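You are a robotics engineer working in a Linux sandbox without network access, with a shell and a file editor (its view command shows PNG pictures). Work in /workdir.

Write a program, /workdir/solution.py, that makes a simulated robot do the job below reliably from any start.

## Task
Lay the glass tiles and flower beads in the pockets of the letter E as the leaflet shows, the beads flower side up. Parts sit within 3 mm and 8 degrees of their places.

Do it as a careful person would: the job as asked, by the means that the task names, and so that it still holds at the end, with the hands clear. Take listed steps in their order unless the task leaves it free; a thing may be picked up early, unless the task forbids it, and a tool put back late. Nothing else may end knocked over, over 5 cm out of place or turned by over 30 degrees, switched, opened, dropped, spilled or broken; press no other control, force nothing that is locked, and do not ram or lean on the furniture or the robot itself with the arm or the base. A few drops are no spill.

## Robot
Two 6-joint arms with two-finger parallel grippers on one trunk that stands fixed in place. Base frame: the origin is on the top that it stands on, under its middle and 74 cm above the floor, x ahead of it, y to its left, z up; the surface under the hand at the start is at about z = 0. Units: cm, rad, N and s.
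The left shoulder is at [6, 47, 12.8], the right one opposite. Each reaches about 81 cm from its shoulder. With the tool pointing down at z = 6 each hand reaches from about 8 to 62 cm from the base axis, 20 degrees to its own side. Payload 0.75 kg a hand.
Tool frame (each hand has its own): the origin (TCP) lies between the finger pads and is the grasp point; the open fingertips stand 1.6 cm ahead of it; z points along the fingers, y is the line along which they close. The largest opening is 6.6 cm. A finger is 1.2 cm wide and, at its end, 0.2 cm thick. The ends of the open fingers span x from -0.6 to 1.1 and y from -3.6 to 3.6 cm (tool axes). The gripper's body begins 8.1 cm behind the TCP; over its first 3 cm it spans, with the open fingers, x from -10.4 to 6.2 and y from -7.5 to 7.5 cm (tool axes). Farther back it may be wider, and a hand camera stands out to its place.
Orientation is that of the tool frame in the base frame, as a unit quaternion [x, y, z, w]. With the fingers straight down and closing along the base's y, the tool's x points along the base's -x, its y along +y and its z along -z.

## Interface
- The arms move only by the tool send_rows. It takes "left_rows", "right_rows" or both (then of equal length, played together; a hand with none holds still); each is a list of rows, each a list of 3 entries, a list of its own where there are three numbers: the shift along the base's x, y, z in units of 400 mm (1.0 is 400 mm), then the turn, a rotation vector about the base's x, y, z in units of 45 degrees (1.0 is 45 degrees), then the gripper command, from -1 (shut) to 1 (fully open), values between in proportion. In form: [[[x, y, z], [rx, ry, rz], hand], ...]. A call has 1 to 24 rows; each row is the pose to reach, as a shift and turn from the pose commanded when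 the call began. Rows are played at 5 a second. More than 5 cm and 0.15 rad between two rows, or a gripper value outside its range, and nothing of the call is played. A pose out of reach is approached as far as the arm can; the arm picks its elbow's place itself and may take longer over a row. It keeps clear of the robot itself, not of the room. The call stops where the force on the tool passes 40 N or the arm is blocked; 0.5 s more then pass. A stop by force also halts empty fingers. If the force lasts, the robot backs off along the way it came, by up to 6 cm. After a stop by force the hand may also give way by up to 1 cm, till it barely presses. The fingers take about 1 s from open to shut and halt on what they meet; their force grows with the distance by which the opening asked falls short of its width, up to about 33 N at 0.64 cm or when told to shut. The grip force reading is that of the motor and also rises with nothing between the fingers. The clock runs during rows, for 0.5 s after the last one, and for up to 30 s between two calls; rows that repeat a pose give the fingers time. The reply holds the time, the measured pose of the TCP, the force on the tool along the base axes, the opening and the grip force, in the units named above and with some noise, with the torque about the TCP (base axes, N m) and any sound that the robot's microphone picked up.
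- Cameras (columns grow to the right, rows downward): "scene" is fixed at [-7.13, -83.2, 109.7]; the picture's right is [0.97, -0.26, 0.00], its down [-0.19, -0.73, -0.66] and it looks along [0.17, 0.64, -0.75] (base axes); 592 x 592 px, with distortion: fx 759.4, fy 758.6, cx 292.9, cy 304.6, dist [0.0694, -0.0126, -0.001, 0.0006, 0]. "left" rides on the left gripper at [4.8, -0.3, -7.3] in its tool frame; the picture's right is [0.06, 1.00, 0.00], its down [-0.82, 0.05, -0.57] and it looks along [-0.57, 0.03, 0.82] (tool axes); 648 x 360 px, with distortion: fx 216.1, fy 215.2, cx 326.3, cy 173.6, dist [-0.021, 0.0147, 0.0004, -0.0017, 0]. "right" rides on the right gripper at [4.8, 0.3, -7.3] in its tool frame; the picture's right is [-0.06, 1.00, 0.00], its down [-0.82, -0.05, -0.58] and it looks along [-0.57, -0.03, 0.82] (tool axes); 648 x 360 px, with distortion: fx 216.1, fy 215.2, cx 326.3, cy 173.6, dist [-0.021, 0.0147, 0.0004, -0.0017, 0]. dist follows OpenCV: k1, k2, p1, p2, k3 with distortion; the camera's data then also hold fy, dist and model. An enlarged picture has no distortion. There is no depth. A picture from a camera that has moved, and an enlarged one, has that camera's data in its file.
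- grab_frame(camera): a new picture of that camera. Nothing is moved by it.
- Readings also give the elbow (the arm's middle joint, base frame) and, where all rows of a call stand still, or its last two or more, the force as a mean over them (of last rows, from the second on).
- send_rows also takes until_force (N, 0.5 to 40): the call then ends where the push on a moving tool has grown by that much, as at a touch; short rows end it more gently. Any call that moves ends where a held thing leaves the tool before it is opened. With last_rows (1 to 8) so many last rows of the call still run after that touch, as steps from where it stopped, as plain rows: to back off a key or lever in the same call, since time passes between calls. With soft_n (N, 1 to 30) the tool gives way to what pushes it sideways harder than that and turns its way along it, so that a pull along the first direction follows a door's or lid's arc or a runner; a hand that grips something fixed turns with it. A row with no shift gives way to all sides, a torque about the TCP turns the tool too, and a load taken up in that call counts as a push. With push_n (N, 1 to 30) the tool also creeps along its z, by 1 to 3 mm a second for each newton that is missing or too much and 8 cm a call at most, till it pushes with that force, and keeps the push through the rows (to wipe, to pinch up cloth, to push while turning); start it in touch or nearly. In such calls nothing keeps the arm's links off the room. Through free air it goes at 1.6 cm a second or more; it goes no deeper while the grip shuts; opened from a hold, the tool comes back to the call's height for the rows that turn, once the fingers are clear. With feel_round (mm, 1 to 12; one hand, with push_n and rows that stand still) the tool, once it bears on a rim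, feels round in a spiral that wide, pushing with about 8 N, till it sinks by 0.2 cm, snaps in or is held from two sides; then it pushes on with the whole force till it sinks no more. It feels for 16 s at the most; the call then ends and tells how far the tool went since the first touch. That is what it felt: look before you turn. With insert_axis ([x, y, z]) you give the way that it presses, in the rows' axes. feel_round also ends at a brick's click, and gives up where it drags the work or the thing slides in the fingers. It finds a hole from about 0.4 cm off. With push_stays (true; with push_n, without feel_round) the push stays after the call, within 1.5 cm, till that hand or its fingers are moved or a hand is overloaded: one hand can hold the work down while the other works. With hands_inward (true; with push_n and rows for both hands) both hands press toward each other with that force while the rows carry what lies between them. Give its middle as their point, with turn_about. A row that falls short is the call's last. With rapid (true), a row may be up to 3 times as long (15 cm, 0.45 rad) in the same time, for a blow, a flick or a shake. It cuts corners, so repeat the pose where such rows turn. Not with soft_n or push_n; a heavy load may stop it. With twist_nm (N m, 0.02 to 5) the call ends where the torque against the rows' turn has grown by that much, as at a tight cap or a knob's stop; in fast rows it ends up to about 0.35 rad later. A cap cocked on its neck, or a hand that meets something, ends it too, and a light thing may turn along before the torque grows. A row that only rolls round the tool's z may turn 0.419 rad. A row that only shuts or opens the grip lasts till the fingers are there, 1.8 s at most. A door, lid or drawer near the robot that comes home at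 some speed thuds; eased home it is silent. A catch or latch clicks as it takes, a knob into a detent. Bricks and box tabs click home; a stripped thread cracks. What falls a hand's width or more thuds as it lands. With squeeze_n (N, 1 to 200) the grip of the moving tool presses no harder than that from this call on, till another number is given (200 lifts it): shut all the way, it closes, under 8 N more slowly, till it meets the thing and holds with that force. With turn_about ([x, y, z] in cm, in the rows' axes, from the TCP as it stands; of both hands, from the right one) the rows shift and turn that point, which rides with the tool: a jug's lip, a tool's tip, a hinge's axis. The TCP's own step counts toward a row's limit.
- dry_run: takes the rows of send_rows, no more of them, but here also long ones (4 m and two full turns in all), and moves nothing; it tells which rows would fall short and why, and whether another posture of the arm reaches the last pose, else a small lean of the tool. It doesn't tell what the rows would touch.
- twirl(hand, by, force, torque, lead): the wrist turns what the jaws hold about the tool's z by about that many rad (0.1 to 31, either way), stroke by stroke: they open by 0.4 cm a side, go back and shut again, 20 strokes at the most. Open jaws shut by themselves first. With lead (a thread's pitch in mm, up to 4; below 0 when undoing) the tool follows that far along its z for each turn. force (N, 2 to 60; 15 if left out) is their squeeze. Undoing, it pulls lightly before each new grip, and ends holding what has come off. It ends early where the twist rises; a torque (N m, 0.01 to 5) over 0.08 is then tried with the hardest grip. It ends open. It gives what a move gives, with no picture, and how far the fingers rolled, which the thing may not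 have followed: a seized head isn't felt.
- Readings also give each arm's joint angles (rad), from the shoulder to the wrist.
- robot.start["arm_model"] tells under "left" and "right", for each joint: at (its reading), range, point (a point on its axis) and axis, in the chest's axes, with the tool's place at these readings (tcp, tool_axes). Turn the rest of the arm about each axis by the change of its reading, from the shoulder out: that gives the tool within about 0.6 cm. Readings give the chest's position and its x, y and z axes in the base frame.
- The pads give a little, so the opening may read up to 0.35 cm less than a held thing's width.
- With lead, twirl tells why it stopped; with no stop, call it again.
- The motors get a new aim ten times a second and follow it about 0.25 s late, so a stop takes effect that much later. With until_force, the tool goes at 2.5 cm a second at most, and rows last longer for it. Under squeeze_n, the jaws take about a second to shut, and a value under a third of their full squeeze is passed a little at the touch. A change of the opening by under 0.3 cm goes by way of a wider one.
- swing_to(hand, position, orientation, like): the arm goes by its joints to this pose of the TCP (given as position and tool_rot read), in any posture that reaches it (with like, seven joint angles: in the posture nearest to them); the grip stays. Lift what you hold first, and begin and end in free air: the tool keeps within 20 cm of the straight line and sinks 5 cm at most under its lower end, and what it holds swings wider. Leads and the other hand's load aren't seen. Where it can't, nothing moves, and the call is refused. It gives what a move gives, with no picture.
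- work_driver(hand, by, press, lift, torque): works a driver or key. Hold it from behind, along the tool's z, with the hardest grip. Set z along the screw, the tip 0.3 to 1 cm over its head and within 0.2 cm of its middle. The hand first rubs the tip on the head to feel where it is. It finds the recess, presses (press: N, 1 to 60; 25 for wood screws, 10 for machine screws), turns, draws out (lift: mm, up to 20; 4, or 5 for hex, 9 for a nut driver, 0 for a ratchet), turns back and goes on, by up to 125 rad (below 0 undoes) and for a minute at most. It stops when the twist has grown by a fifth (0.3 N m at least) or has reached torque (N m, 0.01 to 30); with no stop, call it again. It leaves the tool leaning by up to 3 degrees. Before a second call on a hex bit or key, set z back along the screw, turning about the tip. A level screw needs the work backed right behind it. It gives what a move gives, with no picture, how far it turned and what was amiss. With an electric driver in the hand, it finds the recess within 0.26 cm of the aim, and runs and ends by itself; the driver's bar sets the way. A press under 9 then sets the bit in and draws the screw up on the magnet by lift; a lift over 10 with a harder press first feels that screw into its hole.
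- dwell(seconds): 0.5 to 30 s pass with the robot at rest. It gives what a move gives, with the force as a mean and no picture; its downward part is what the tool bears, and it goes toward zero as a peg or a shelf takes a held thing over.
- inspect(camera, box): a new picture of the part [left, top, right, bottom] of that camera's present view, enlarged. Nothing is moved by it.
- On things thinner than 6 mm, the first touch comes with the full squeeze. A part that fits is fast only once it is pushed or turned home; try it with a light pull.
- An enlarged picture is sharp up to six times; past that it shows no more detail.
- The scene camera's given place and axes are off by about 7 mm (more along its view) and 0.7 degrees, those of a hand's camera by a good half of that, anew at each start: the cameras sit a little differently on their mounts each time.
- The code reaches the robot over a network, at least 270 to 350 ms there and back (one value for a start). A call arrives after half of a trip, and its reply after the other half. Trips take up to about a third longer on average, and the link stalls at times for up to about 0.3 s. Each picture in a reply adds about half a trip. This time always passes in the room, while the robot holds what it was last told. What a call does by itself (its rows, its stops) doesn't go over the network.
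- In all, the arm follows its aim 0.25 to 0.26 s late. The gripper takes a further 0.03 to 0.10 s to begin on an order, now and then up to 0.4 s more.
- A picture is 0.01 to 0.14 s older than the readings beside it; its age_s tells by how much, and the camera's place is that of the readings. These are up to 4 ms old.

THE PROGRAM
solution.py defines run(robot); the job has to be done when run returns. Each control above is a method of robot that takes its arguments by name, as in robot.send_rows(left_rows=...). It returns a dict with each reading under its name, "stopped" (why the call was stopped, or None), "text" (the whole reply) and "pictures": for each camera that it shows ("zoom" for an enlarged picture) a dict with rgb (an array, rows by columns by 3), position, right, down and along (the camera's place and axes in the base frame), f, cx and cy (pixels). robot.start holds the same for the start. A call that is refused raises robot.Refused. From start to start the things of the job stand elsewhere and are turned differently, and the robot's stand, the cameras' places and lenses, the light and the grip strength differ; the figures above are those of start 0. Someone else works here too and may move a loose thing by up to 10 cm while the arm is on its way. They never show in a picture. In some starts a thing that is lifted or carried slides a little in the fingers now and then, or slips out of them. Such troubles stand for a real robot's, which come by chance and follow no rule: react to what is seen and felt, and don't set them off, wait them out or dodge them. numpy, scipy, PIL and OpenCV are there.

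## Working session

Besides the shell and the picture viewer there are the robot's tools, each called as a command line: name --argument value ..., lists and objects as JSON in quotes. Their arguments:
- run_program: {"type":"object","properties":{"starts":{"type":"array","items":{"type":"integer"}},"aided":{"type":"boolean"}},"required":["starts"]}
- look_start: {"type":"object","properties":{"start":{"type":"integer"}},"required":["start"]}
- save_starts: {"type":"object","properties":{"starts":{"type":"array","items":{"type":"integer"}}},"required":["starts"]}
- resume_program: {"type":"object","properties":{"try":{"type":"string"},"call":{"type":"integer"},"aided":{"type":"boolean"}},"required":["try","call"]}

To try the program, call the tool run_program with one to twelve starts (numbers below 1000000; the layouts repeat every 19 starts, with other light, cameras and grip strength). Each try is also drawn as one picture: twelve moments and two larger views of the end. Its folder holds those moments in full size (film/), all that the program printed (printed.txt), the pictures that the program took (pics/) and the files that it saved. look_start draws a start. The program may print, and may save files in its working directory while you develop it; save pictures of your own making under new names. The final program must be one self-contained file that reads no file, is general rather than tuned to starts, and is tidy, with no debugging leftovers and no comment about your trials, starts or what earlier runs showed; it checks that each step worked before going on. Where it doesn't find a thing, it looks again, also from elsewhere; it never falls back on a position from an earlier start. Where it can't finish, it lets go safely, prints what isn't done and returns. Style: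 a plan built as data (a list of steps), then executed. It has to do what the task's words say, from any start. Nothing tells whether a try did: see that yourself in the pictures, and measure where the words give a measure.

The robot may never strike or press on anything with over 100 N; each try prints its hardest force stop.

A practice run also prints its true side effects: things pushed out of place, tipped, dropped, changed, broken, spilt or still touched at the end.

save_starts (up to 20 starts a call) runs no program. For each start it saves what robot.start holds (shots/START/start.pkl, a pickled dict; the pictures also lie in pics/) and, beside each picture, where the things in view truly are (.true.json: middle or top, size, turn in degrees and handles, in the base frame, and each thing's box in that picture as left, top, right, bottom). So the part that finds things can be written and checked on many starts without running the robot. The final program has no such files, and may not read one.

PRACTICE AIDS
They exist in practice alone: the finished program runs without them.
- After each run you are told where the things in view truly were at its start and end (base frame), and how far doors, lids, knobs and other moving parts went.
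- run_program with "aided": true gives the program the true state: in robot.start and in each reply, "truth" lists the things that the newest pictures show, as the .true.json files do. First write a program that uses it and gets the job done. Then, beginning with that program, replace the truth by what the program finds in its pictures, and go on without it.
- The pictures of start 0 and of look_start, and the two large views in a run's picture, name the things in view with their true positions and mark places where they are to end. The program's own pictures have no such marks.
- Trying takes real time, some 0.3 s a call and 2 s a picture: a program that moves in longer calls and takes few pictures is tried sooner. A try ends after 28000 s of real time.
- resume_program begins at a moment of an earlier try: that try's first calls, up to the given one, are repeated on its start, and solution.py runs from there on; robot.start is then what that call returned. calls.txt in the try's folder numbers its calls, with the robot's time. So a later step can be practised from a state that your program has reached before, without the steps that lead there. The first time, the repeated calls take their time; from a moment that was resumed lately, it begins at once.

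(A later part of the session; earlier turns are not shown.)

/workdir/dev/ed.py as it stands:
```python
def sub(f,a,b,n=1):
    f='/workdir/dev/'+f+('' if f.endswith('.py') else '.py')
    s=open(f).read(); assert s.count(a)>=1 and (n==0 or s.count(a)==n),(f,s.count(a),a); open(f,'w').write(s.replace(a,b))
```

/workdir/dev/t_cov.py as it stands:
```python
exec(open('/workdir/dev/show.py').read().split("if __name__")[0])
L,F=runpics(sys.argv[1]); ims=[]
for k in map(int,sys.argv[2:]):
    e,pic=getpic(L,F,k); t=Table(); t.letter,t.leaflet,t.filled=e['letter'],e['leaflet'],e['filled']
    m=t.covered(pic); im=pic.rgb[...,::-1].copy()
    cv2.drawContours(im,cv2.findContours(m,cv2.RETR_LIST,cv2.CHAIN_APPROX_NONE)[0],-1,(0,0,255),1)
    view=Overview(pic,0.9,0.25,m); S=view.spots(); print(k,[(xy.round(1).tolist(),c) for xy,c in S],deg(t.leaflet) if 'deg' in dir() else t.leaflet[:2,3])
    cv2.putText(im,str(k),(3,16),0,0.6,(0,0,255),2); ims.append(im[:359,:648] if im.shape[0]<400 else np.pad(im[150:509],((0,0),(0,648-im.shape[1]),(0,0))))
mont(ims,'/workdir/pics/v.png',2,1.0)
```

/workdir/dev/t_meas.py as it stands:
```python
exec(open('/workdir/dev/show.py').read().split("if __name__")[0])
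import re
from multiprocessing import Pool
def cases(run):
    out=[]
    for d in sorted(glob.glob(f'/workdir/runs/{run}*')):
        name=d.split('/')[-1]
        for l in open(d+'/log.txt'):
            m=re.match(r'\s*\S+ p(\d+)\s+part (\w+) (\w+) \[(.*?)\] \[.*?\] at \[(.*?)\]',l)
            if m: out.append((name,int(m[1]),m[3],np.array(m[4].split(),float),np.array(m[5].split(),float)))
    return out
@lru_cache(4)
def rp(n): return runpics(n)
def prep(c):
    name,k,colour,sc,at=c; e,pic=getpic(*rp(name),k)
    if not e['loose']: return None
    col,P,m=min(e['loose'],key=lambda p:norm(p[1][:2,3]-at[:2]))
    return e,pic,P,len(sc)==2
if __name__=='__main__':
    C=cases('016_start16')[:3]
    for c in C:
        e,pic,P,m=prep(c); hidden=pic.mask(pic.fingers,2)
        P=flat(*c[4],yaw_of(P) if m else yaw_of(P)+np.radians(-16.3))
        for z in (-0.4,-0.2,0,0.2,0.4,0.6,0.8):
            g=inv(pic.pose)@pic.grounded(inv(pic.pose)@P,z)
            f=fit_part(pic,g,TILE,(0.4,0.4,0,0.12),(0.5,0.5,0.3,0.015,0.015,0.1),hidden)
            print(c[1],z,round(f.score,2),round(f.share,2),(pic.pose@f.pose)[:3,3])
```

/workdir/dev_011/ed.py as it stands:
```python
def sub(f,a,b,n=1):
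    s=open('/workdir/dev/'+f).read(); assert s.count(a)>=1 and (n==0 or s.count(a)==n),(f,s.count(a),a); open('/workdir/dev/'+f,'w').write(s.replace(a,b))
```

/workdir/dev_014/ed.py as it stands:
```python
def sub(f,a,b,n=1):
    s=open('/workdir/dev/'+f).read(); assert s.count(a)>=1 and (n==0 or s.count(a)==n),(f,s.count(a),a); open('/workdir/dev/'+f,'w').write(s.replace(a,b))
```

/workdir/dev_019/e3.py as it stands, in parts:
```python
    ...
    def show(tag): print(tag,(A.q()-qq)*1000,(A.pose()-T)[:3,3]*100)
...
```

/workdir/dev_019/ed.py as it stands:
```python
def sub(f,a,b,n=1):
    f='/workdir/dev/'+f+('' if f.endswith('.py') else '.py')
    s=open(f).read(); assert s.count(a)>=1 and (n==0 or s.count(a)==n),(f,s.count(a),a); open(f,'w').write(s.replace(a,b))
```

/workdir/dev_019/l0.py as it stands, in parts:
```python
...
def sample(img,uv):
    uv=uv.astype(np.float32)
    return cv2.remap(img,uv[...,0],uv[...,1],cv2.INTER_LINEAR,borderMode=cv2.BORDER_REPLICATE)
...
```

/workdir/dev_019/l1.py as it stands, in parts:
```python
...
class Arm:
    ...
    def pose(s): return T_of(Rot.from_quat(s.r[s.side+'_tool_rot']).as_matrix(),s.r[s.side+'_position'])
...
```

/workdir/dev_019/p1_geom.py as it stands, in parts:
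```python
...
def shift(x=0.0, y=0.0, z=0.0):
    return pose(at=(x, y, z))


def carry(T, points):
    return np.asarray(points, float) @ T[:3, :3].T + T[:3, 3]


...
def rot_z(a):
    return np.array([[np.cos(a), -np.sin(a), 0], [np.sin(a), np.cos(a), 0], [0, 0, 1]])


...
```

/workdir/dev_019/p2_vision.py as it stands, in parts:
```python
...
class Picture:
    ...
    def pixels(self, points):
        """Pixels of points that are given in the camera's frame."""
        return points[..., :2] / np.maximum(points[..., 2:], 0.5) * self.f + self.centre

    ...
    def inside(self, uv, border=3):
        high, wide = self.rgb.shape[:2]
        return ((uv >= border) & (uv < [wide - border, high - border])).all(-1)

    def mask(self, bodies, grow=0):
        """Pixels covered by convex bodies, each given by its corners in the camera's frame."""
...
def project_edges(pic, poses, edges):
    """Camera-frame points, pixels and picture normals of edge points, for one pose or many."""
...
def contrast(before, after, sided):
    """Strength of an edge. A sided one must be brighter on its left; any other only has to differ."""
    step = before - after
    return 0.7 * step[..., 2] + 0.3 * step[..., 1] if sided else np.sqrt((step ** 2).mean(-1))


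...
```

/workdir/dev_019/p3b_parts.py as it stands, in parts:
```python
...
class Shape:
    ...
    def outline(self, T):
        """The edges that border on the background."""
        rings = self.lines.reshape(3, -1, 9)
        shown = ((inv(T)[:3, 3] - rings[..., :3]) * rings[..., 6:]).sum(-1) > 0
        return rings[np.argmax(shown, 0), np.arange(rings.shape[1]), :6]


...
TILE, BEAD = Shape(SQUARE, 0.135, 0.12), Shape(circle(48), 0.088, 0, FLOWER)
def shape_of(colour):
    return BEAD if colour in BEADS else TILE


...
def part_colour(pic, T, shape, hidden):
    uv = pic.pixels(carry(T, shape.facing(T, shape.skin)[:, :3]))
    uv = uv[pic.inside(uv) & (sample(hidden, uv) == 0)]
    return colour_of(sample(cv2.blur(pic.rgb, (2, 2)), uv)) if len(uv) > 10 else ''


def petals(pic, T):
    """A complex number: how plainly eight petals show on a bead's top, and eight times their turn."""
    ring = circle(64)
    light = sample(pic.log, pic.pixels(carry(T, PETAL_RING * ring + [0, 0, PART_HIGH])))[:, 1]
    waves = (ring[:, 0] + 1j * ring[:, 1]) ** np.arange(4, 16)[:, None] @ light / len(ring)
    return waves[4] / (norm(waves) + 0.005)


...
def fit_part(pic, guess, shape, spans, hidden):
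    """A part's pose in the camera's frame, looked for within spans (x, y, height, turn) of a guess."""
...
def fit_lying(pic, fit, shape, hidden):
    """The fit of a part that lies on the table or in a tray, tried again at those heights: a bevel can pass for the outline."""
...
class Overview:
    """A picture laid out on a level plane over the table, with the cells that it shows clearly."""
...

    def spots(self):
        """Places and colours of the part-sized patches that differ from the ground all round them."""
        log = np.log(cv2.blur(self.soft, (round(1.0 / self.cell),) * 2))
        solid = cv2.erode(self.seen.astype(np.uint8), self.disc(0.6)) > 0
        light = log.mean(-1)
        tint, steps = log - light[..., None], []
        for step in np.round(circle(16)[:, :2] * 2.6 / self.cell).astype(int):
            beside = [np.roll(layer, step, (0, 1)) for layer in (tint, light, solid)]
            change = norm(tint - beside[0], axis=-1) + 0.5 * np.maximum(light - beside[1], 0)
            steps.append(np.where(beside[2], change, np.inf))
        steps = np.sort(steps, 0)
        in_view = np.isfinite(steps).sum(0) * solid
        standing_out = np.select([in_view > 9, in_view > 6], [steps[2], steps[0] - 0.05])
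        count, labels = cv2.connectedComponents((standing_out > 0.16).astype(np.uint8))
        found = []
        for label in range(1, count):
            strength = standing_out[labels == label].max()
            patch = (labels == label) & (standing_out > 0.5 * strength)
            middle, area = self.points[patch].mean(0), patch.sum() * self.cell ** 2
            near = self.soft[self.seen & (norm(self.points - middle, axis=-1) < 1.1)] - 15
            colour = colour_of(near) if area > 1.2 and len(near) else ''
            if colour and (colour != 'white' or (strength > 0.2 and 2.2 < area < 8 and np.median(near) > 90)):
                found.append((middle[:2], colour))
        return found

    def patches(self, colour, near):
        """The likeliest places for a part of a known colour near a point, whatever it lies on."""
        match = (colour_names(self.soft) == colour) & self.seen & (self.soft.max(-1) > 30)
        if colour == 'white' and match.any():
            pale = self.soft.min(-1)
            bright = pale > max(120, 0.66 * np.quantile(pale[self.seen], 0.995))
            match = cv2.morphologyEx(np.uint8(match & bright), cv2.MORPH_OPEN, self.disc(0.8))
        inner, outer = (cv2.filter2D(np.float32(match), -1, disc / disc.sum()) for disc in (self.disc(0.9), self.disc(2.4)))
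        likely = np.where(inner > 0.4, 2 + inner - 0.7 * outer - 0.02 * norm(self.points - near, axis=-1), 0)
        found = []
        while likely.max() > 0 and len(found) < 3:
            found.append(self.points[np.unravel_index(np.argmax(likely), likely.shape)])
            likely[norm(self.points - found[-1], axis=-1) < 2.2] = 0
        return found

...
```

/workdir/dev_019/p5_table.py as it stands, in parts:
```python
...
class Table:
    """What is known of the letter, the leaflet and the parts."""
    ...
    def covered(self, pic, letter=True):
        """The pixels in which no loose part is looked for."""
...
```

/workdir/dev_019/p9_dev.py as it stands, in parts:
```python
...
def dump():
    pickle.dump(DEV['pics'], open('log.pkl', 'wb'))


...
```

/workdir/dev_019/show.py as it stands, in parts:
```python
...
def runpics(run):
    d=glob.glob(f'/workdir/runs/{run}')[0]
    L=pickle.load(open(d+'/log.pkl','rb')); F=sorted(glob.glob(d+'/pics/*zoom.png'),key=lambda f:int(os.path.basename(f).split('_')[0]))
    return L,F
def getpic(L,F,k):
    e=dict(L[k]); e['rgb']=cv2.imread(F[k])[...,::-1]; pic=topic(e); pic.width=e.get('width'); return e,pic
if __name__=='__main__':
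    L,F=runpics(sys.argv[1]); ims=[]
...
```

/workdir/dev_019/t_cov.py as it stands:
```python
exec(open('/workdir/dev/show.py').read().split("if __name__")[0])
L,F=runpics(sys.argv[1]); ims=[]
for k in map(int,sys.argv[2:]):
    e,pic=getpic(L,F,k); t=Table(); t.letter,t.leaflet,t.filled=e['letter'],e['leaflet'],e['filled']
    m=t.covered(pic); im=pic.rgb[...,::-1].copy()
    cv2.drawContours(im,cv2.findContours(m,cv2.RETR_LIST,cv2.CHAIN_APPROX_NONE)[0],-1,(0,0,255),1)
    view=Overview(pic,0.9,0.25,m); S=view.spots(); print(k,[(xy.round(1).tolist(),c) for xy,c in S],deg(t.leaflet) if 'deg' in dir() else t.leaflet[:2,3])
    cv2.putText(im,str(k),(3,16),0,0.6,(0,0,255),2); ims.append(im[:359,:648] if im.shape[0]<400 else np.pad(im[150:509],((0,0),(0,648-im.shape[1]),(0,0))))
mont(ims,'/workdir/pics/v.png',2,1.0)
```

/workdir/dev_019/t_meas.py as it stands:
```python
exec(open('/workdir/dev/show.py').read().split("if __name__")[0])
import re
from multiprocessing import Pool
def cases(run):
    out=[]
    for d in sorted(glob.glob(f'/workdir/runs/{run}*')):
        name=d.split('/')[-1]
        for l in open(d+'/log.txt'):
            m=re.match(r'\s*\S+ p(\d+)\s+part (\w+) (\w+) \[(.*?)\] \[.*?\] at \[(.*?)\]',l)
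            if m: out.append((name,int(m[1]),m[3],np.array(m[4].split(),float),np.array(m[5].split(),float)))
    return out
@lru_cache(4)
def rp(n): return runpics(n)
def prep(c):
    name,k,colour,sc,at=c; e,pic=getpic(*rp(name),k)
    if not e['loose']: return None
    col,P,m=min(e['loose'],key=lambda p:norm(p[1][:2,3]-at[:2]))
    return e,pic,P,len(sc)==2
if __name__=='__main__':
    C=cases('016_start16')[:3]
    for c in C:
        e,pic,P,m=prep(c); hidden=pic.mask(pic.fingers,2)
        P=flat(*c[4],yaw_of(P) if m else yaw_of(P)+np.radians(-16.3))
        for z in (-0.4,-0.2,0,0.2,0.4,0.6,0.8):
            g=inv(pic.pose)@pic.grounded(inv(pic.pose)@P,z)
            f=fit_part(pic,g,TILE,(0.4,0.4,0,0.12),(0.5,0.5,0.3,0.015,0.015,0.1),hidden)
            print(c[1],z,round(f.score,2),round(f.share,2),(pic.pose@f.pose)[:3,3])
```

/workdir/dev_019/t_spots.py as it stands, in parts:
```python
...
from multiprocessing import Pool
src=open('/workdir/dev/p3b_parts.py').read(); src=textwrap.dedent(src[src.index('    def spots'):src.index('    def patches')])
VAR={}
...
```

View /workdir/pics/v1.png

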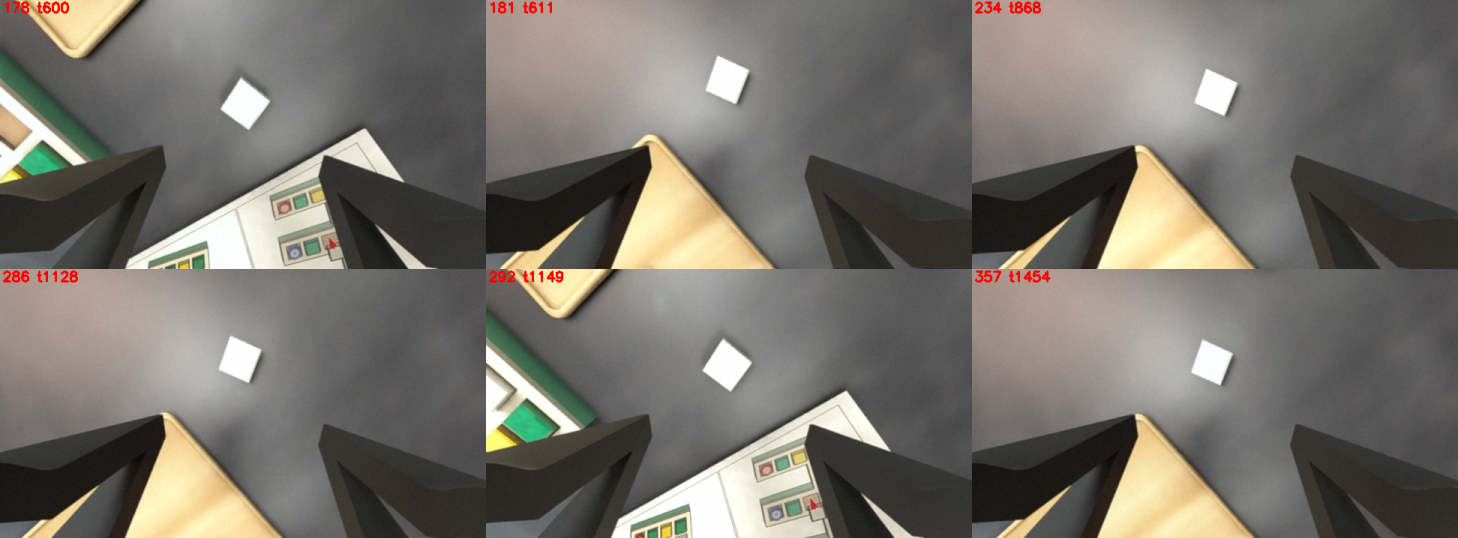

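View /workdir/pics/v.png

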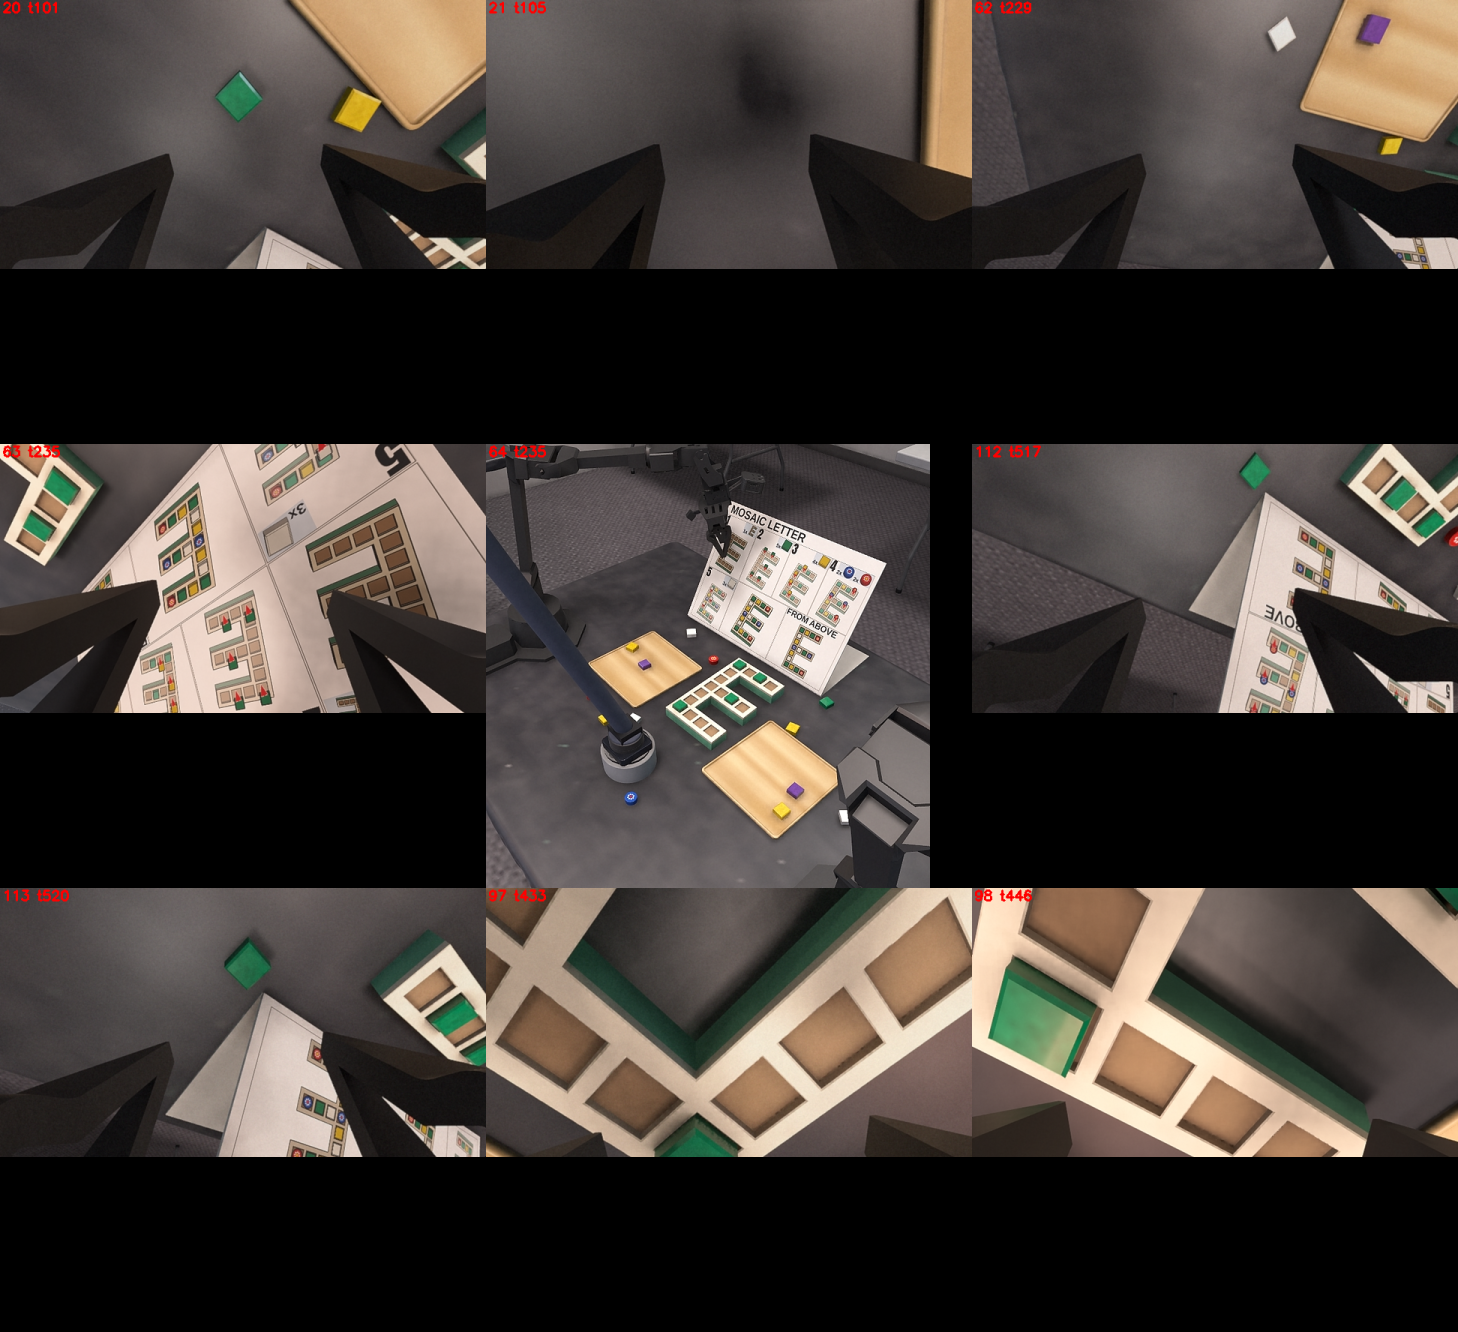

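```bash
cd /workdir && awk '$1>210 && $1<520' runs/019_start35/log.txt | grep "NOTE search\|went\|no route" | cut -c1-110 | head -40; cat > /tmp/t1.py <<'EOF'
exec(open('/workdir/dev/show.py').read().split("if __name__")[0])
import textwrap
src=open('/workdir/dev/p3b_parts.py').read(); src=textwrap.dedent(src[src.index('    def spots'):src.index('    def patches')])
exec(src.replace("        if colour and (","        print('   ',middle[:2],colour,round(strength,2),round(area,1),np.median(near) if len(near) else 0)\n        if colour and ("))
L,F=runpics('019_start11')
for k in (181,234,286,357):
    e,pic=getpic(L,F,k); t=Table(); t.letter,t.leaflet,t.filled=e['letter'],e['leaflet'],e['filled']; print(k); spots(Overview(pic,0.9,0.25,t.covered(pic)))
EOF
python3 /tmp/t1.py; python3 dev/t_cov.py 019_start35 64 65 66 67 111 112
```

```text
 211.8 p57 NOTE search green [27 14  0]
 215.5 p57    went left [36.91 -1.   22.   -0.01  0.  ] 8 [ 1.    1.62 -0.35]
 215.5 p59 NOTE search green [27 40  0]
 219.7 p59    went left [19.94 -0.31 22.   -0.01  0.  ] 7 [-5.57  5.02 -2.18]
 219.7 p60 NOTE search green [ 27 -14   0]
 222.4 p60    went left [25.  0. 24.  0.  0.] 3 [ 4.8  -0.7  -0.11]
 225.5 p60    went right [37.47  1.   22.    0.01  0.  ] 9 [5.04 1.41 0.56]
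 225.5 p61 NOTE search green [ 27 -40   0]
 229.0 p61    went right [20.5   0.31 22.    0.01  0.  ] 7 [-4.84  0.9  -4.53]
 229.0 p62 NOTE search green [48 14  0]
 231.6 p62    went right [25.  0. 24.  0.  0.] 3 [ 2.18 -1.43  2.94]
 234.8 p62    went left [44.94 -0.66 22.   -0.01  0.26] 9 [-1.27 -1.91  4.18]
 234.8 p64 NOTE search green [48 40  0]
 238.7 p64    went left [40.39 -0.16 22.   -0.01  0.  ] 6 [ 3.98  0.27 -4.11]
 238.7 p65 NOTE search green [ 48 -14   0]
 241.6 p65    went left [25.  0. 24.  0.  0.] 4 [-0.7  -1.43 -3.12]
 244.7 p65    went right [45.55  0.66 22.    0.01  0.26] 9 [-0.64  2.8   0.17]
 244.7 p66 NOTE search green [ 48 -40   0]
 248.0 p66    went right [40.94  0.16 22.    0.01  0.  ] 6 [ 1.73 -0.93 -4.22]
 248.0 p67 NOTE search green [ 5 14  0]
 250.9 p67    went right [25.  0. 24.  0.  0.] 4 [-3.75 -2.9  -6.36]
 254.6 p67    went left [30.8  -1.59 22.   -0.01  0.  ] 12 [-1.76 -1.29 -1.78]
 254.6 p69 NOTE search green [ 5 40  0]
 258.3 p69    went left [16.77 -1.69 22.   -0.02 -0.52] 4 [-0.91 -0.08 -3.76]
 258.3 p70 NOTE search green [  5 -14   0]
 263.0 p70    went left [25.  0. 24.  0.  0.] 13 [0.98 1.85 7.11]
 266.8 p70    went right [31.36  1.59 22.    0.01  0.  ] 12 [1.59 6.94 4.53]
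 266.8 p71 NOTE search green [  5 -40   0]
 269.6 p71    went right [17.35  1.7  22.    0.01 -0.52] 4 [ 0.44 -4.93 -4.86]
 269.6 p72 NOTE search green [-4.4 -7.2  0. ]
 273.2 p72    went right [37.78  1.82 10.    0.01  0.38] 7 [-1.43  2.21 -4.28]
 273.2 p74 NOTE search green [ 12.32 -26.39   0.  ]
 277.2 p74    went right [22.31  1.26 10.    0.01  0.  ] 6 [ 1.09 -1.76 -4.87]
 277.2 p75 NOTE search green [ 18.01 -24.87   0.  ]
 279.6 p75    went right [25.93  1.06 10.    0.01  0.  ] 2 [2.12 1.93 1.95]
 279.6 p76 NOTE search green [18.24 19.93  0.  ]
 283.4 p76    went right [25.  0. 24.  0.  0.] 8 [-0.7  -2.53  7.32]
 286.5 p76    went left [29.91 -1.14 10.   -0.01  0.  ] 9 [ 0.83 -1.09 -7.05]
 286.5 p77 NOTE search green [19.62 26.64  0.  ]
 289.1 p77    went left [24.69 -0.97 10.   -0.01  0.  ] 2 [1.81 2.54 2.16]
181
    [17.74 35.86] white 0.19 2.2 254.18262
    [17.79 29.38]  0.3 0.4 156.57721
234
    [17.25 29.5 ]  0.16 0.1 154.93796
    [17.79 35.84] white 0.19 2.0 254.53958
    [26.55 27.2 ]  0.17 0.3 238.60028
286
    [17.79 35.82] white 0.19 2.2 254.45314
    [17.5 29.5]  0.22 0.1 151.67528
    [26.75 27.25]  0.16 0.1 233.52687
357
    [17.77 35.84] white 0.21 2.5 253.58807
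    [17.5 29.5]  0.22 0.1 147.8165
64 [([-4.4, -7.2], 'blue'), ([13.5, -26.1], 'yellow'), ([18.4, -24.9], 'purple'), ([18.2, 19.9], 'purple'), ([19.6, 26.6], 'yellow'), ([20.6, -33.6], 'white'), ([29.0, -15.0], 'yellow'), ([31.1, 10.9], 'red'), ([33.8, 21.9], 'white')] [39.54  8.28]
65 [] [39.54  8.28]
66 [] [39.54  8.28]
67 [] [39.54  8.28]
111 [([-4.4, -7.2], 'blue'), ([13.5, -26.1], 'yellow'), ([18.4, -24.9], 'purple'), ([18.3, 19.9], 'purple'), ([19.6, 26.6], 'yellow'), ([20.6, -33.6], 'white'), ([29.0, -15.0], 'yellow'), ([31.1, 10.9], 'red'), ([33.8, 21.9], 'white')] [39.54  8.28]
112 [([39.8, -15.6], 'green')] [39.54  8.28]
```

View /workdir/pics/v.png

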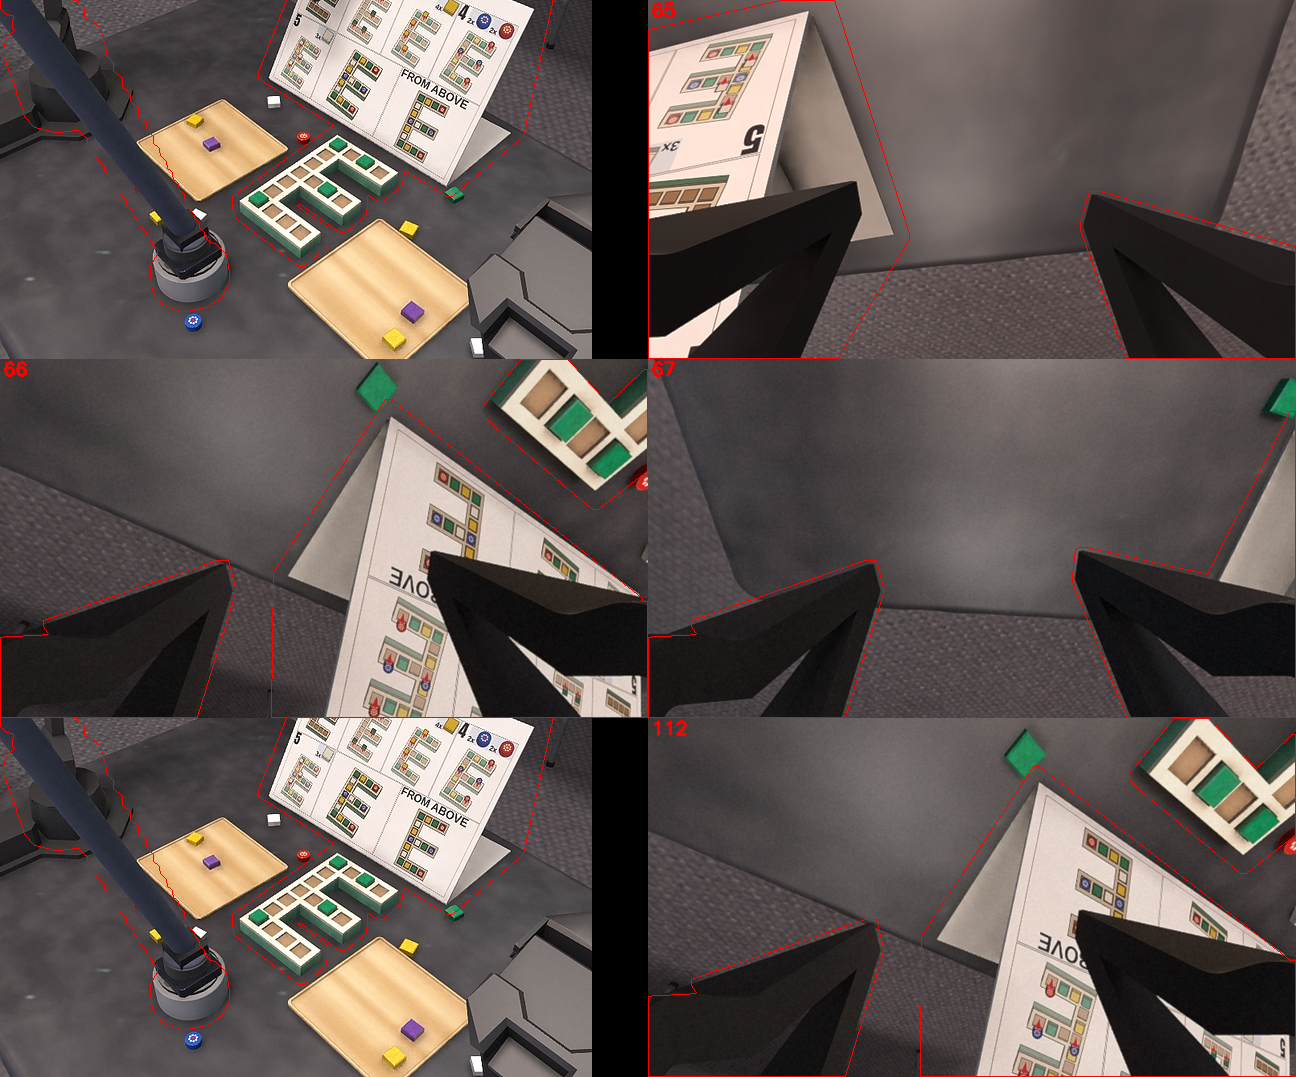

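```bash
cd /workdir && awk '$1>575 && $1<626' runs/019_start40/log.txt | grep "MISS\|drop\|grip height\|step" | cut -c1-130; echo; awk '$1>1105 && $1<1150' runs/016_start14/log.txt | grep "MISS\|drop\|grip height" | cut -c1-130
```

```text
 584.2 p154    step [-0.03  0.57 -0.27] turn 
 585.5 p154    step [-0.04 -0.24 -0.31]  
 588.9 p155    step [ 0.04 -0.91  0.38]  
 588.9 p156   grip height [-0.5   0.13 -6.93  0.03 11.87 -0.36]
 593.6 p156 drop (1, 0) [57.52 -0.8   2.74  0.96  0.21] 0.19 3.70
 593.6 p157   MISS [-0.76  2.3  18.05 -0.36 -0.1  -0.11] [0.0, 1.0, 1.7]
 595.6 p157    step [-2.08  1.13 -0.61]  
 595.6 p158   MISS [ 1.59 -1.53  8.12 -0.11  0.08 -0.01] [-7.3, 9.6, -0.6]
 597.5 p158    step [ 0.3  -0.02 -1.34]  
 597.5 p159   MISS [-0.19  0.06  9.08  0.46  0.44  0.1 ] [-4.8, 5.1, -2.9]
 599.4 p159    step [-1.1   2.22 -3.9 ]  touch
 599.4 p160   MISS [ 0.65 -2.44  4.89 -0.29 -0.09  0.01] [4.2, -3.7, 5.2]
 601.3 p160    step [-1.54  2.66 -4.53]  
 601.3 p161   MISS [ 1.35 -3.1  11.96 -0.04 -0.07 -0.07] [-6.5, 8.3, -0.3]
 603.2 p161    step [-1.99  2.5  -4.49]  
 603.2 p162   MISS [ 1.51 -2.86 11.93  0.01 -0.05 -0.1 ] [-0.7, 0.4, -0.7]
 605.0 p162    step [-1.05  1.17 -2.39]  
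 605.0 p163   MISS [ 0.74 -1.48 10.1   0.28  0.1  -0.13] [6.3, -7.7, -0.3]
 606.9 p163    step [ 0.94 -0.84  1.77]  
 606.9 p164   MISS [-0.96  1.08  5.25  0.81  0.49 -0.11] [7.6, -9.1, -0.6]
 608.8 p164    step [ 0.55 -0.82  1.31]  
 608.8 p165   MISS [-0.14  0.7   6.27  0.61  0.41 -0.13] [-4.2, 5.7, -2.2]
 610.7 p165    step [-1.24  0.99 -2.55]  touch
 610.7 p166   MISS [ 0.98 -1.25  4.01 -0.01  0.04 -0.05] [5.0, -5.4, 4.0]
 612.6 p166    step [-1.69  1.15 -4.06]  touch
 612.6 p167   MISS [ 1.02 -1.23  3.97 -0.08 -0.07  0.06] [2.2, -3.1, 5.4]
 614.4 p167    step [-1.75  0.82 -2.52]  
 614.4 p168   MISS [ 1.21 -1.25  9.98  0.12  0.04  0.31] [-7.4, 8.6, -1.0]
 616.2 p168    step [-1.68  1.41 -3.89]  touch
 616.2 p169   MISS [ 1.33 -1.74  4.49 -0.25 -0.15  0.18] [1.6, -1.3, 1.7]
 618.1 p169    step [-1.67  1.91 -5.2 ]  
 618.1 p170   MISS [ 1.39 -2.   12.59 -0.03 -0.07  0.4 ] [-8.0, 9.8, -1.5]
 620.0 p170    step [-1.69  1.66 -3.86]  
 620.0 p171   MISS [ 1.29 -1.99 11.32 -0.03 -0.07  0.29] [4.1, -4.2, 1.6]
 621.8 p171    step [ 0.47 -0.57  1.43]  
 621.8 p172   MISS [-0.4   0.51  5.9   0.53  0.26  0.13] [6.8, -7.2, 0.6]
 623.7 p172    step [ 0.63  0.01 -0.28]  touch

1111.8 p275   grip height [-1.77 -0.05 -6.28  0.36 11.32 -0.05]
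1115.9 p275 drop (5, 0) [45.23  1.16  2.7  -1.15  0.2 ] 0.27 3.70
1115.9 p277   grip height [-2.82 -0.29 -4.56  0.41  9.66 -0.06]
1115.9 p277   MISS [ 5.03 -2.35 26.84 -0.78 -1.72  0.58] [2.5, 5.0, -0.1]
1118.7 p278   MISS [ 0.66 -1.22 15.55  0.88 -0.73  0.32] [0.8, 1.4, 3.3]
1120.6 p279   MISS [-0.4  -0.09  6.92  0.35 -0.42  0.17] [-2.6, -6.8, 3.0]
1122.5 p280   MISS [-0.73 -0.28  3.49  1.36 -0.8   0.7 ] [-0.8, 1.8, 12.8]
1124.4 p281   MISS [-0.75  0.11  3.54  1.04 -0.91  0.92] [-4.3, -7.7, 4.9]
1126.3 p282   MISS [-0.8   0.25  6.51  0.64 -0.49  1.01] [-2.7, -5.5, -0.8]
1128.2 p283   MISS [-0.8   0.24  3.38  1.3  -0.9   1.3 ] [-1.2, 2.5, 11.6]
1130.1 p284   MISS [-0.82  0.35  3.44  1.21 -0.78  1.31] [-3.8, -8.6, 6.7]
1132.0 p285   MISS [-0.84 -0.85  6.12  0.53 -0.45  1.22] [-2.3, -4.0, -1.8]
1133.9 p286   MISS [-0.76 -0.26  3.37  1.14 -0.94  1.33] [-1.7, 1.8, 11.7]
1135.8 p287   MISS [-0.9   0.11  3.49  1.09 -0.55  1.52] [-4.3, -6.9, 5.3]
1137.6 p288   MISS [-0.52  0.56  6.98  0.53 -0.4   1.5 ] [-2.3, -5.5, -1.1]
1139.6 p289   MISS [-0.83  0.78  6.31  1.54 -0.89  1.53] [-2.2, 2.6, 13.2]
1141.5 p290   MISS [-0.99 -0.54  3.33  0.96 -0.56  1.69] [-4.5, -7.4, 5.0]
1143.3 p291   MISS [-1.05 -0.76  5.79  0.55 -0.45  1.65] [-2.3, -3.7, -1.2]
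1145.3 p292   MISS [-1.01 -0.54  3.18  1.1  -0.54  1.88] [-0.4, 3.4, 8.4]
```

```bash
cd /workdir && python3 - <<'EOF'
exec(open('dev/ed.py').read())
sub('p3b_parts','''def petals(pic, T):''','''def outlined(pic, T, shape, hidden):
    """The share of a part's outline at which the picture differs plainly between inside and outside."""
    _, uv, normal = project_edges(pic, T, shape.outline(T))
    across = 0.12 * pic.f / norm(T[:3, 3]) * normal
    seen = pic.inside(uv) & (sample(hidden, uv) == 0)
    plain = contrast(sample(pic.log, uv - across), sample(pic.log, uv + across), False) > 0.1
    return np.sum(plain & seen) / max(seen.sum(), len(uv) / 3)


def petals(pic, T):''')
EOF
cat > dev/t_meas3.py <<'EOF'
exec(open('/workdir/dev/t_meas.py').read().split("if __name__=='__main__':\n    C=")[0])
def run1(pic,P,m,col,hidden):
    guess=inv(pic.pose)@P
    if m: spans,shapes=(0.6,0.6,0.3,0.12),[shape_of(col)]
    else: spans,shapes,guess=(1.0,1.0,0,np.pi/4),[TILE,BEAD],guess@shift(z=0.2)
    fit,shape=max(((fit_part(pic,guess,s,spans,hidden),s) for s in shapes),key=lambda p:p[0].score)
    if P[2,3]<1.25: fit=fit_lying(pic,fit,shape,hidden)
    colour=part_colour(pic,fit.pose,shape,hidden)
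    return fit.share,fit.score,outlined(pic,fit.pose,shape,hidden),colour,bool(colour) and shape is shape_of(colour),(pic.pose@fit.pose)[:3,3]
def one(c):
    r=prep(c)
    if r is None: return None
    e,pic,P,m=r; hidden=pic.mask(pic.fingers,2)
    real=run1(pic,P,m,c[2],hidden); fake=[]
    rng=np.random.default_rng(c[1])
    for _ in range(2):
        Q=shift(*rot_z(rng.uniform(0,6.3))[:2,0]*rng.uniform(3.5,8 if not m else 4.5))@P
        uv=pic.pixels(carry(inv(pic.pose)@Q,TILE.corners))
        if pic.inside(uv).all() and sample(hidden,uv).mean()<0.2 and all(norm(p[1][:2,3]-Q[:2,3])>3.2 for p in e['loose']):
            fake.append(run1(pic,Q,m,'white',hidden))
    return real,fake
if __name__=='__main__':
    C=sum([cases(r) for r in sys.argv[1:]],[])
    with Pool(2) as P: R=P.map(one,C,16)
    pickle.dump((C,R),open('/tmp/meas3.pkl','wb'))
    for c,r in zip(C,R):
        if r and (r[0][0]<0.55 or r[0][2]<0.8): print('real',c[:3],np.array(r[0][:3]),r[0][3:5])
    Fk=[(c,f) for c,r in zip(C,R) if r for f in r[1]]; print(len(Fk),'fakes; with right colour',sum(f[4] for _,f in Fk))
    for c,f in Fk:
        if f[4] and (f[0]>0.45 or f[2]>0.55): print('fake',c[:2],np.array(f[:3]),f[3:])
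EOF
time python3 dev/t_meas3.py 019 016 014 011
```

```text
real ('019_start11', 178, 'white') [0.44 0.44 1.  ] ('white', True)
real ('019_start11', 240, 'white') [0.44 0.44 1.  ] ('white', True)
real ('019_start11', 292, 'white') [0.5 0.5 1. ] ('white', True)
real ('019_start11', 357, 'white') [0.5 0.5 1. ] ('white', True)
real ('019_start32', 113, 'white') [0.24 0.09 0.02] ('white', True)
real ('019_start32', 135, 'blue') [0.54 0.54 1.  ] ('blue', True)
real ('019_start33', 172, 'white') [0.52 0.5  1.  ] ('white', True)
real ('019_start35', 21, 'white') [0.53 0.25 0.08] ('white', True)
real ('019_start35', 225, 'white') [0.78 0.71 0.78] ('white', True)
real ('019_start40', 11, 'green') [0.52 0.5  1.  ] ('green', True)
real ('019_start40', 153, 'white') [0.54 0.51 1.  ] ('white', True)
real ('016_start10', 167, 'white') [0.89 0.72 0.75] ('white', True)
real ('016_start13', 113, 'white') [0.28 0.1  0.  ] ('white', True)
real ('016_start13', 192, 'red') [0.5  0.4  0.98] ('red', True)
real ('016_start13', 193, 'red') [0.48 0.38 1.  ] ('red', True)
real ('016_start13', 194, 'red') [0.53 0.4  1.  ] ('red', True)
real ('016_start13', 233, 'white') [0.52 0.51 1.  ] ('white', True)
real ('016_start14', 84, 'white') [0.06 0.02 0.  ] ('white', True)
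real ('016_start18', 161, 'red') [0.45 0.35 0.56] ('red', False)
real ('016_start18', 195, 'white') [0.52 0.5  0.98] ('white', True)
real ('014_start0', 162, 'white') [0.51 0.46 1.  ] ('white', True)
real ('014_start0', 179, 'white') [0.5  0.49 1.  ] ('white', True)
real ('014_start12', 12, 'green') [0.48 0.37 0.64] ('green', True)
real ('014_start12', 23, 'blue') [0.35 0.24 0.41] ('blue', False)
real ('014_start12', 63, 'green') [0.56 0.42 0.42] ('green', True)
real ('014_start12', 161, 'red') [0.25 0.16 0.3 ] ('red', False)
real ('014_start12', 204, 'white') [0.33 0.17 0.16] ('white', True)
real ('014_start2', 291, 'white') [0.46 0.41 0.47] ('white', True)
real ('014_start2', 292, 'white') [0.4  0.28 0.36] ('', False)
real ('014_start2', 296, 'white') [0.49 0.39 0.94] ('white', True)
real ('014_start2', 311, 'white') [0.45 0.36 0.95] ('white', True)
real ('014_start2', 312, 'white') [0.56 0.41 0.72] ('white', True)
real ('014_start6', 24, 'green') [0.49 0.49 0.91] ('green', True)
real ('014_start6', 33, 'green') [0.55 0.4  0.42] ('green', True)
real ('014_start6', 44, 'green') [0.51 0.44 0.69] ('green', True)
real ('014_start6', 85, 'yellow') [0.36 0.24 0.42] ('', False)
real ('014_start6', 117, 'blue') [0.51 0.36 0.47] ('white', True)
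real ('014_start6', 128, 'red') [0.47 0.34 0.52] ('red', True)
real ('011_start0', 50, 'white') [0.23 0.09 0.  ] ('white', True)
real ('011_start1', 8, 'green') [0.55 0.54 1.  ] ('green', True)
real ('011_start1', 36, 'green') [0.46 0.45 1.  ] ('green', True)
real ('011_start1', 127, 'white') [0.62 0.53 0.73] ('white', True)
real ('011_start1', 164, 'red') [0.18 0.13 0.38] ('red', True)
real ('011_start12', 8, 'green') [0.46 0.38 0.48] ('green', True)
real ('011_start12', 39, 'green') [0.47 0.38 0.48] ('green', True)
real ('011_start12', 57, 'yellow') [0.55 0.44 0.62] ('yellow', True)
real ('011_start12', 71, 'yellow') [0.43 0.39 0.77] ('yellow', True)
real ('011_start12', 106, 'blue') [0.45 0.38 0.62] ('blue', False)
real ('011_start12', 138, 'red') [0.47 0.36 0.56] ('red', False)
real ('011_start3', 27, 'green') [0.66 0.55 0.66] ('green', True)
real ('011_start3', 173, 'white') [0.8  0.74 0.75] ('white', True)
real ('011_start4', 154, 'white') [0.94 0.79 0.75] ('white', True)
real ('011_start4', 155, 'white') [0.94 0.77 0.75] ('white', True)
real ('011_start4', 156, 'white') [0.92 0.77 0.75] ('white', True)
real ('011_start7', 29, 'green') [0.67 0.5  0.55] ('green', True)
real ('011_start7', 50, 'white') [0.27 0.15 0.28] ('white', True)
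real ('011_start7', 96, 'yellow') [0.46 0.39 0.53] ('yellow', True)
real ('011_start7', 115, 'blue') [0.27 0.25 0.44] ('blue', False)
real ('011_start7', 124, 'red') [0.38 0.28 0.52] ('red', False)
real ('011_start7', 157, 'white') [0.55 0.53 1.  ] ('white', True)
real ('011_start7', 167, 'white') [0.2  0.18 0.44] ('white', False)
634 fakes; with right colour 430
fake ('019_start11', 178) [0.44 0.33 0.62] ('white', True, array([50.44, 17.29, -0.11]))
fake ('019_start27', 108) [0.46 0.3  0.28] ('white', True, array([45.57, 28.84,  0.36]))
fake ('019_start27', 108) [0.5  0.31 0.3 ] ('white', True, array([47.07, 38.16, -0.17]))
fake ('019_start32', 112) [0.5  0.47 0.25] ('white', True, array([45.97, 19.19,  0.38]))
fake ('019_start33', 11) [0.39 0.33 0.58] ('green', True, array([ 28.74, -15.51,  -0.07]))
fake ('019_start35', 214) [0.72 0.65 0.73] ('white', True, array([41.43, 25.32,  0.32]))
fake ('019_start35', 225) [0.34 0.27 0.55] ('white', True, array([ 2.03,  2.95, -0.18]))
fake ('016_start13', 101) [0.56 0.43 0.62] ('white', True, array([46.19, 12.89, -0.13]))
fake ('016_start13', 158) [0.63 0.51 0.84] ('green', True, array([17.57,  9.03,  0.07]))
fake ('016_start13', 212) [0.49 0.28 0.2 ] ('white', True, array([33.44, -7.35, -0.07]))
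fake ('016_start14', 39) [0.33 0.25 0.56] ('white', True, array([ 28.7 , -14.89,  -0.1 ]))
fake ('016_start14', 172) [0.89 0.8  1.  ] ('white', True, array([ 43.79, -17.74,   0.33]))
fake ('016_start14', 189) [0.42 0.32 0.64] ('white', True, array([ 3.79,  0.71, -0.08]))
fake ('016_start16', 193) [0.45 0.19 0.12] ('white', True, array([5.41, 4.94, 0.4 ]))
fake ('014_start12', 23) [0.46 0.3  0.53] ('green', True, array([25.41, -4.24,  0.46]))
fake ('014_start2', 11) [0.49 0.33 0.45] ('green', True, array([28.45,  1.37,  0.39]))
fake ('014_start2', 227) [0.46 0.23 0.27] ('white', True, array([ 30.98, -11.49,  -0.06]))
fake ('014_start2', 354) [0.53 0.23 0.27] ('white', True, array([ 31.58, -10.37,   0.26]))
fake ('014_start6', 108) [0.46 0.28 0.27] ('white', True, array([18.03,  4.25,  0.23]))
fake ('011_start3', 108) [0.51 0.4  0.58] ('green', True, array([55.32, 22.88,  0.54]))
fake ('011_start4', 18) [0.46 0.2  0.09] ('white', True, array([  4.07, -10.24,   0.31]))
fake ('011_start4', 27) [0.6  0.42 0.58] ('green', True, array([18.36,  3.24,  0.19]))
fake ('011_start4', 96) [0.52 0.2  0.  ] ('white', True, array([ 30.  , -44.45,  -0.14]))
fake ('011_start4', 97) [0.57 0.24 0.  ] ('white', True, array([ 30.95, -40.21,   0.41]))
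fake ('011_start4', 119) [0.49 0.3  0.28] ('white', True, array([ 15.61, -40.77,   0.16]))
fake ('011_start4', 132) [0.61 0.48 0.55] ('green', True, array([29.07, -6.98,  0.53]))
fake ('011_start7', 106) [0.43 0.34 0.66] ('green', True, array([24.74,  2.14, -0.11]))
real	1m40.498s
user	3m6.912s
sys	0m9.925s
```

```bash
cd /workdir && cat dev/t_exam.py; grep -h "  part " runs/01[1469]*/log.txt | awk '$4!=$5 {print $4,$5}' | sort | uniq -c; grep -c "examine" runs/*/log.txt | grep -v ":0"
```

```text
exec(open('/workdir/dev/t_lost.py').read().split("if __name__")[0])
def ex_cases(run):
    out=[]
    for l in open(f'/workdir/runs/{run}/log.txt'):
        m=re.search(r'p(\d+) NOTE examine (\w+) \[(.*?)\] ([\d.]+)',l)
        if m: out.append((run,int(m[1]),m[2],np.array(m[3].split(),float),float(m[4])))
    return out
def one(c):
    run,k,colour,middle,old=c; shape=shape_of(colour)
    if run not in CACHE: CACHE[run]=runpics(run)
    (e0,p0),(e,p1)=getpic(*CACHE[run],k-1),getpic(*CACHE[run],k); pics=[p0,p1]
    t=Table(); t.letter,t.leaflet,t.filled=e['letter'],e['leaflet'],e['filled']
    for col,P,m in e['loose']:
        p=Part(col,P); p.measured=m; t.loose.append(p)
    masks, found = [pic.mask(pic.fingers, 2) for pic in pics], []
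    for first, second in ((0, 1), (1, 0)):
        sight=min(t.strays(pics[first],colour,middle)+[middle+[0,0,0]],key=lambda s: norm(s-middle) if s is not middle and norm(s-middle)>0 else 2.5)
        for fit in fit_anyhow(pics[first], inv(pics[first].pose) @ shift(*sight), shape, masks[first]):
            place = pics[first].pose @ fit.pose
            other = fit_edges(pics[second], inv(pics[second].pose) @ place, shape.edges,(0.15, 0.15, 0.15, 0.02, 0.02, 0.02), (8, 5, 3, 2), 0.02, hidden=masks[second])
            if t.can_lie(place,shape) and part_colour(pics[first], fit.pose, shape, masks[first]) == colour:
                found.append(((fit.score + other.score) / 2, place))
    score, place = max(found, key=lambda pair: pair[0], default=(0, np.eye(4)))
    mid=carry(place,[0,0,0.6]); T=[t for t in e['truth']+e0['truth'] if max(t['size'])<3.5]
    true=min(T,key=lambda t:norm(np.array(t['centre'])-mid)) if T else dict(centre=[0,0,0],tilt=0)
    return f"{run} {k} {colour} old {old} new {score:.2f} err {mid-true['centre']} tilt {np.degrees(tilt_of(place)):.0f} true {true['tilt']}"
X=[c for r in ('015_start2','015_start4') for c in ex_cases(r) if c[1]<(240 if r.endswith('2') else 398)]
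with Pool() as P: print('\n'.join(P.map(one,X)))
      1 green [0.34
      3 green white
      1 red white
      3 yellow white
runs/015_start2/log.txt:50
runs/015_start4/log.txt:57
runs/016_start13/log.txt:5
runs/016_start14/log.txt:3
runs/016_start16/log.txt:1
runs/016_start18/log.txt:1
runs/019_start11/log.txt:18
runs/019_start35/log.txt:5
```

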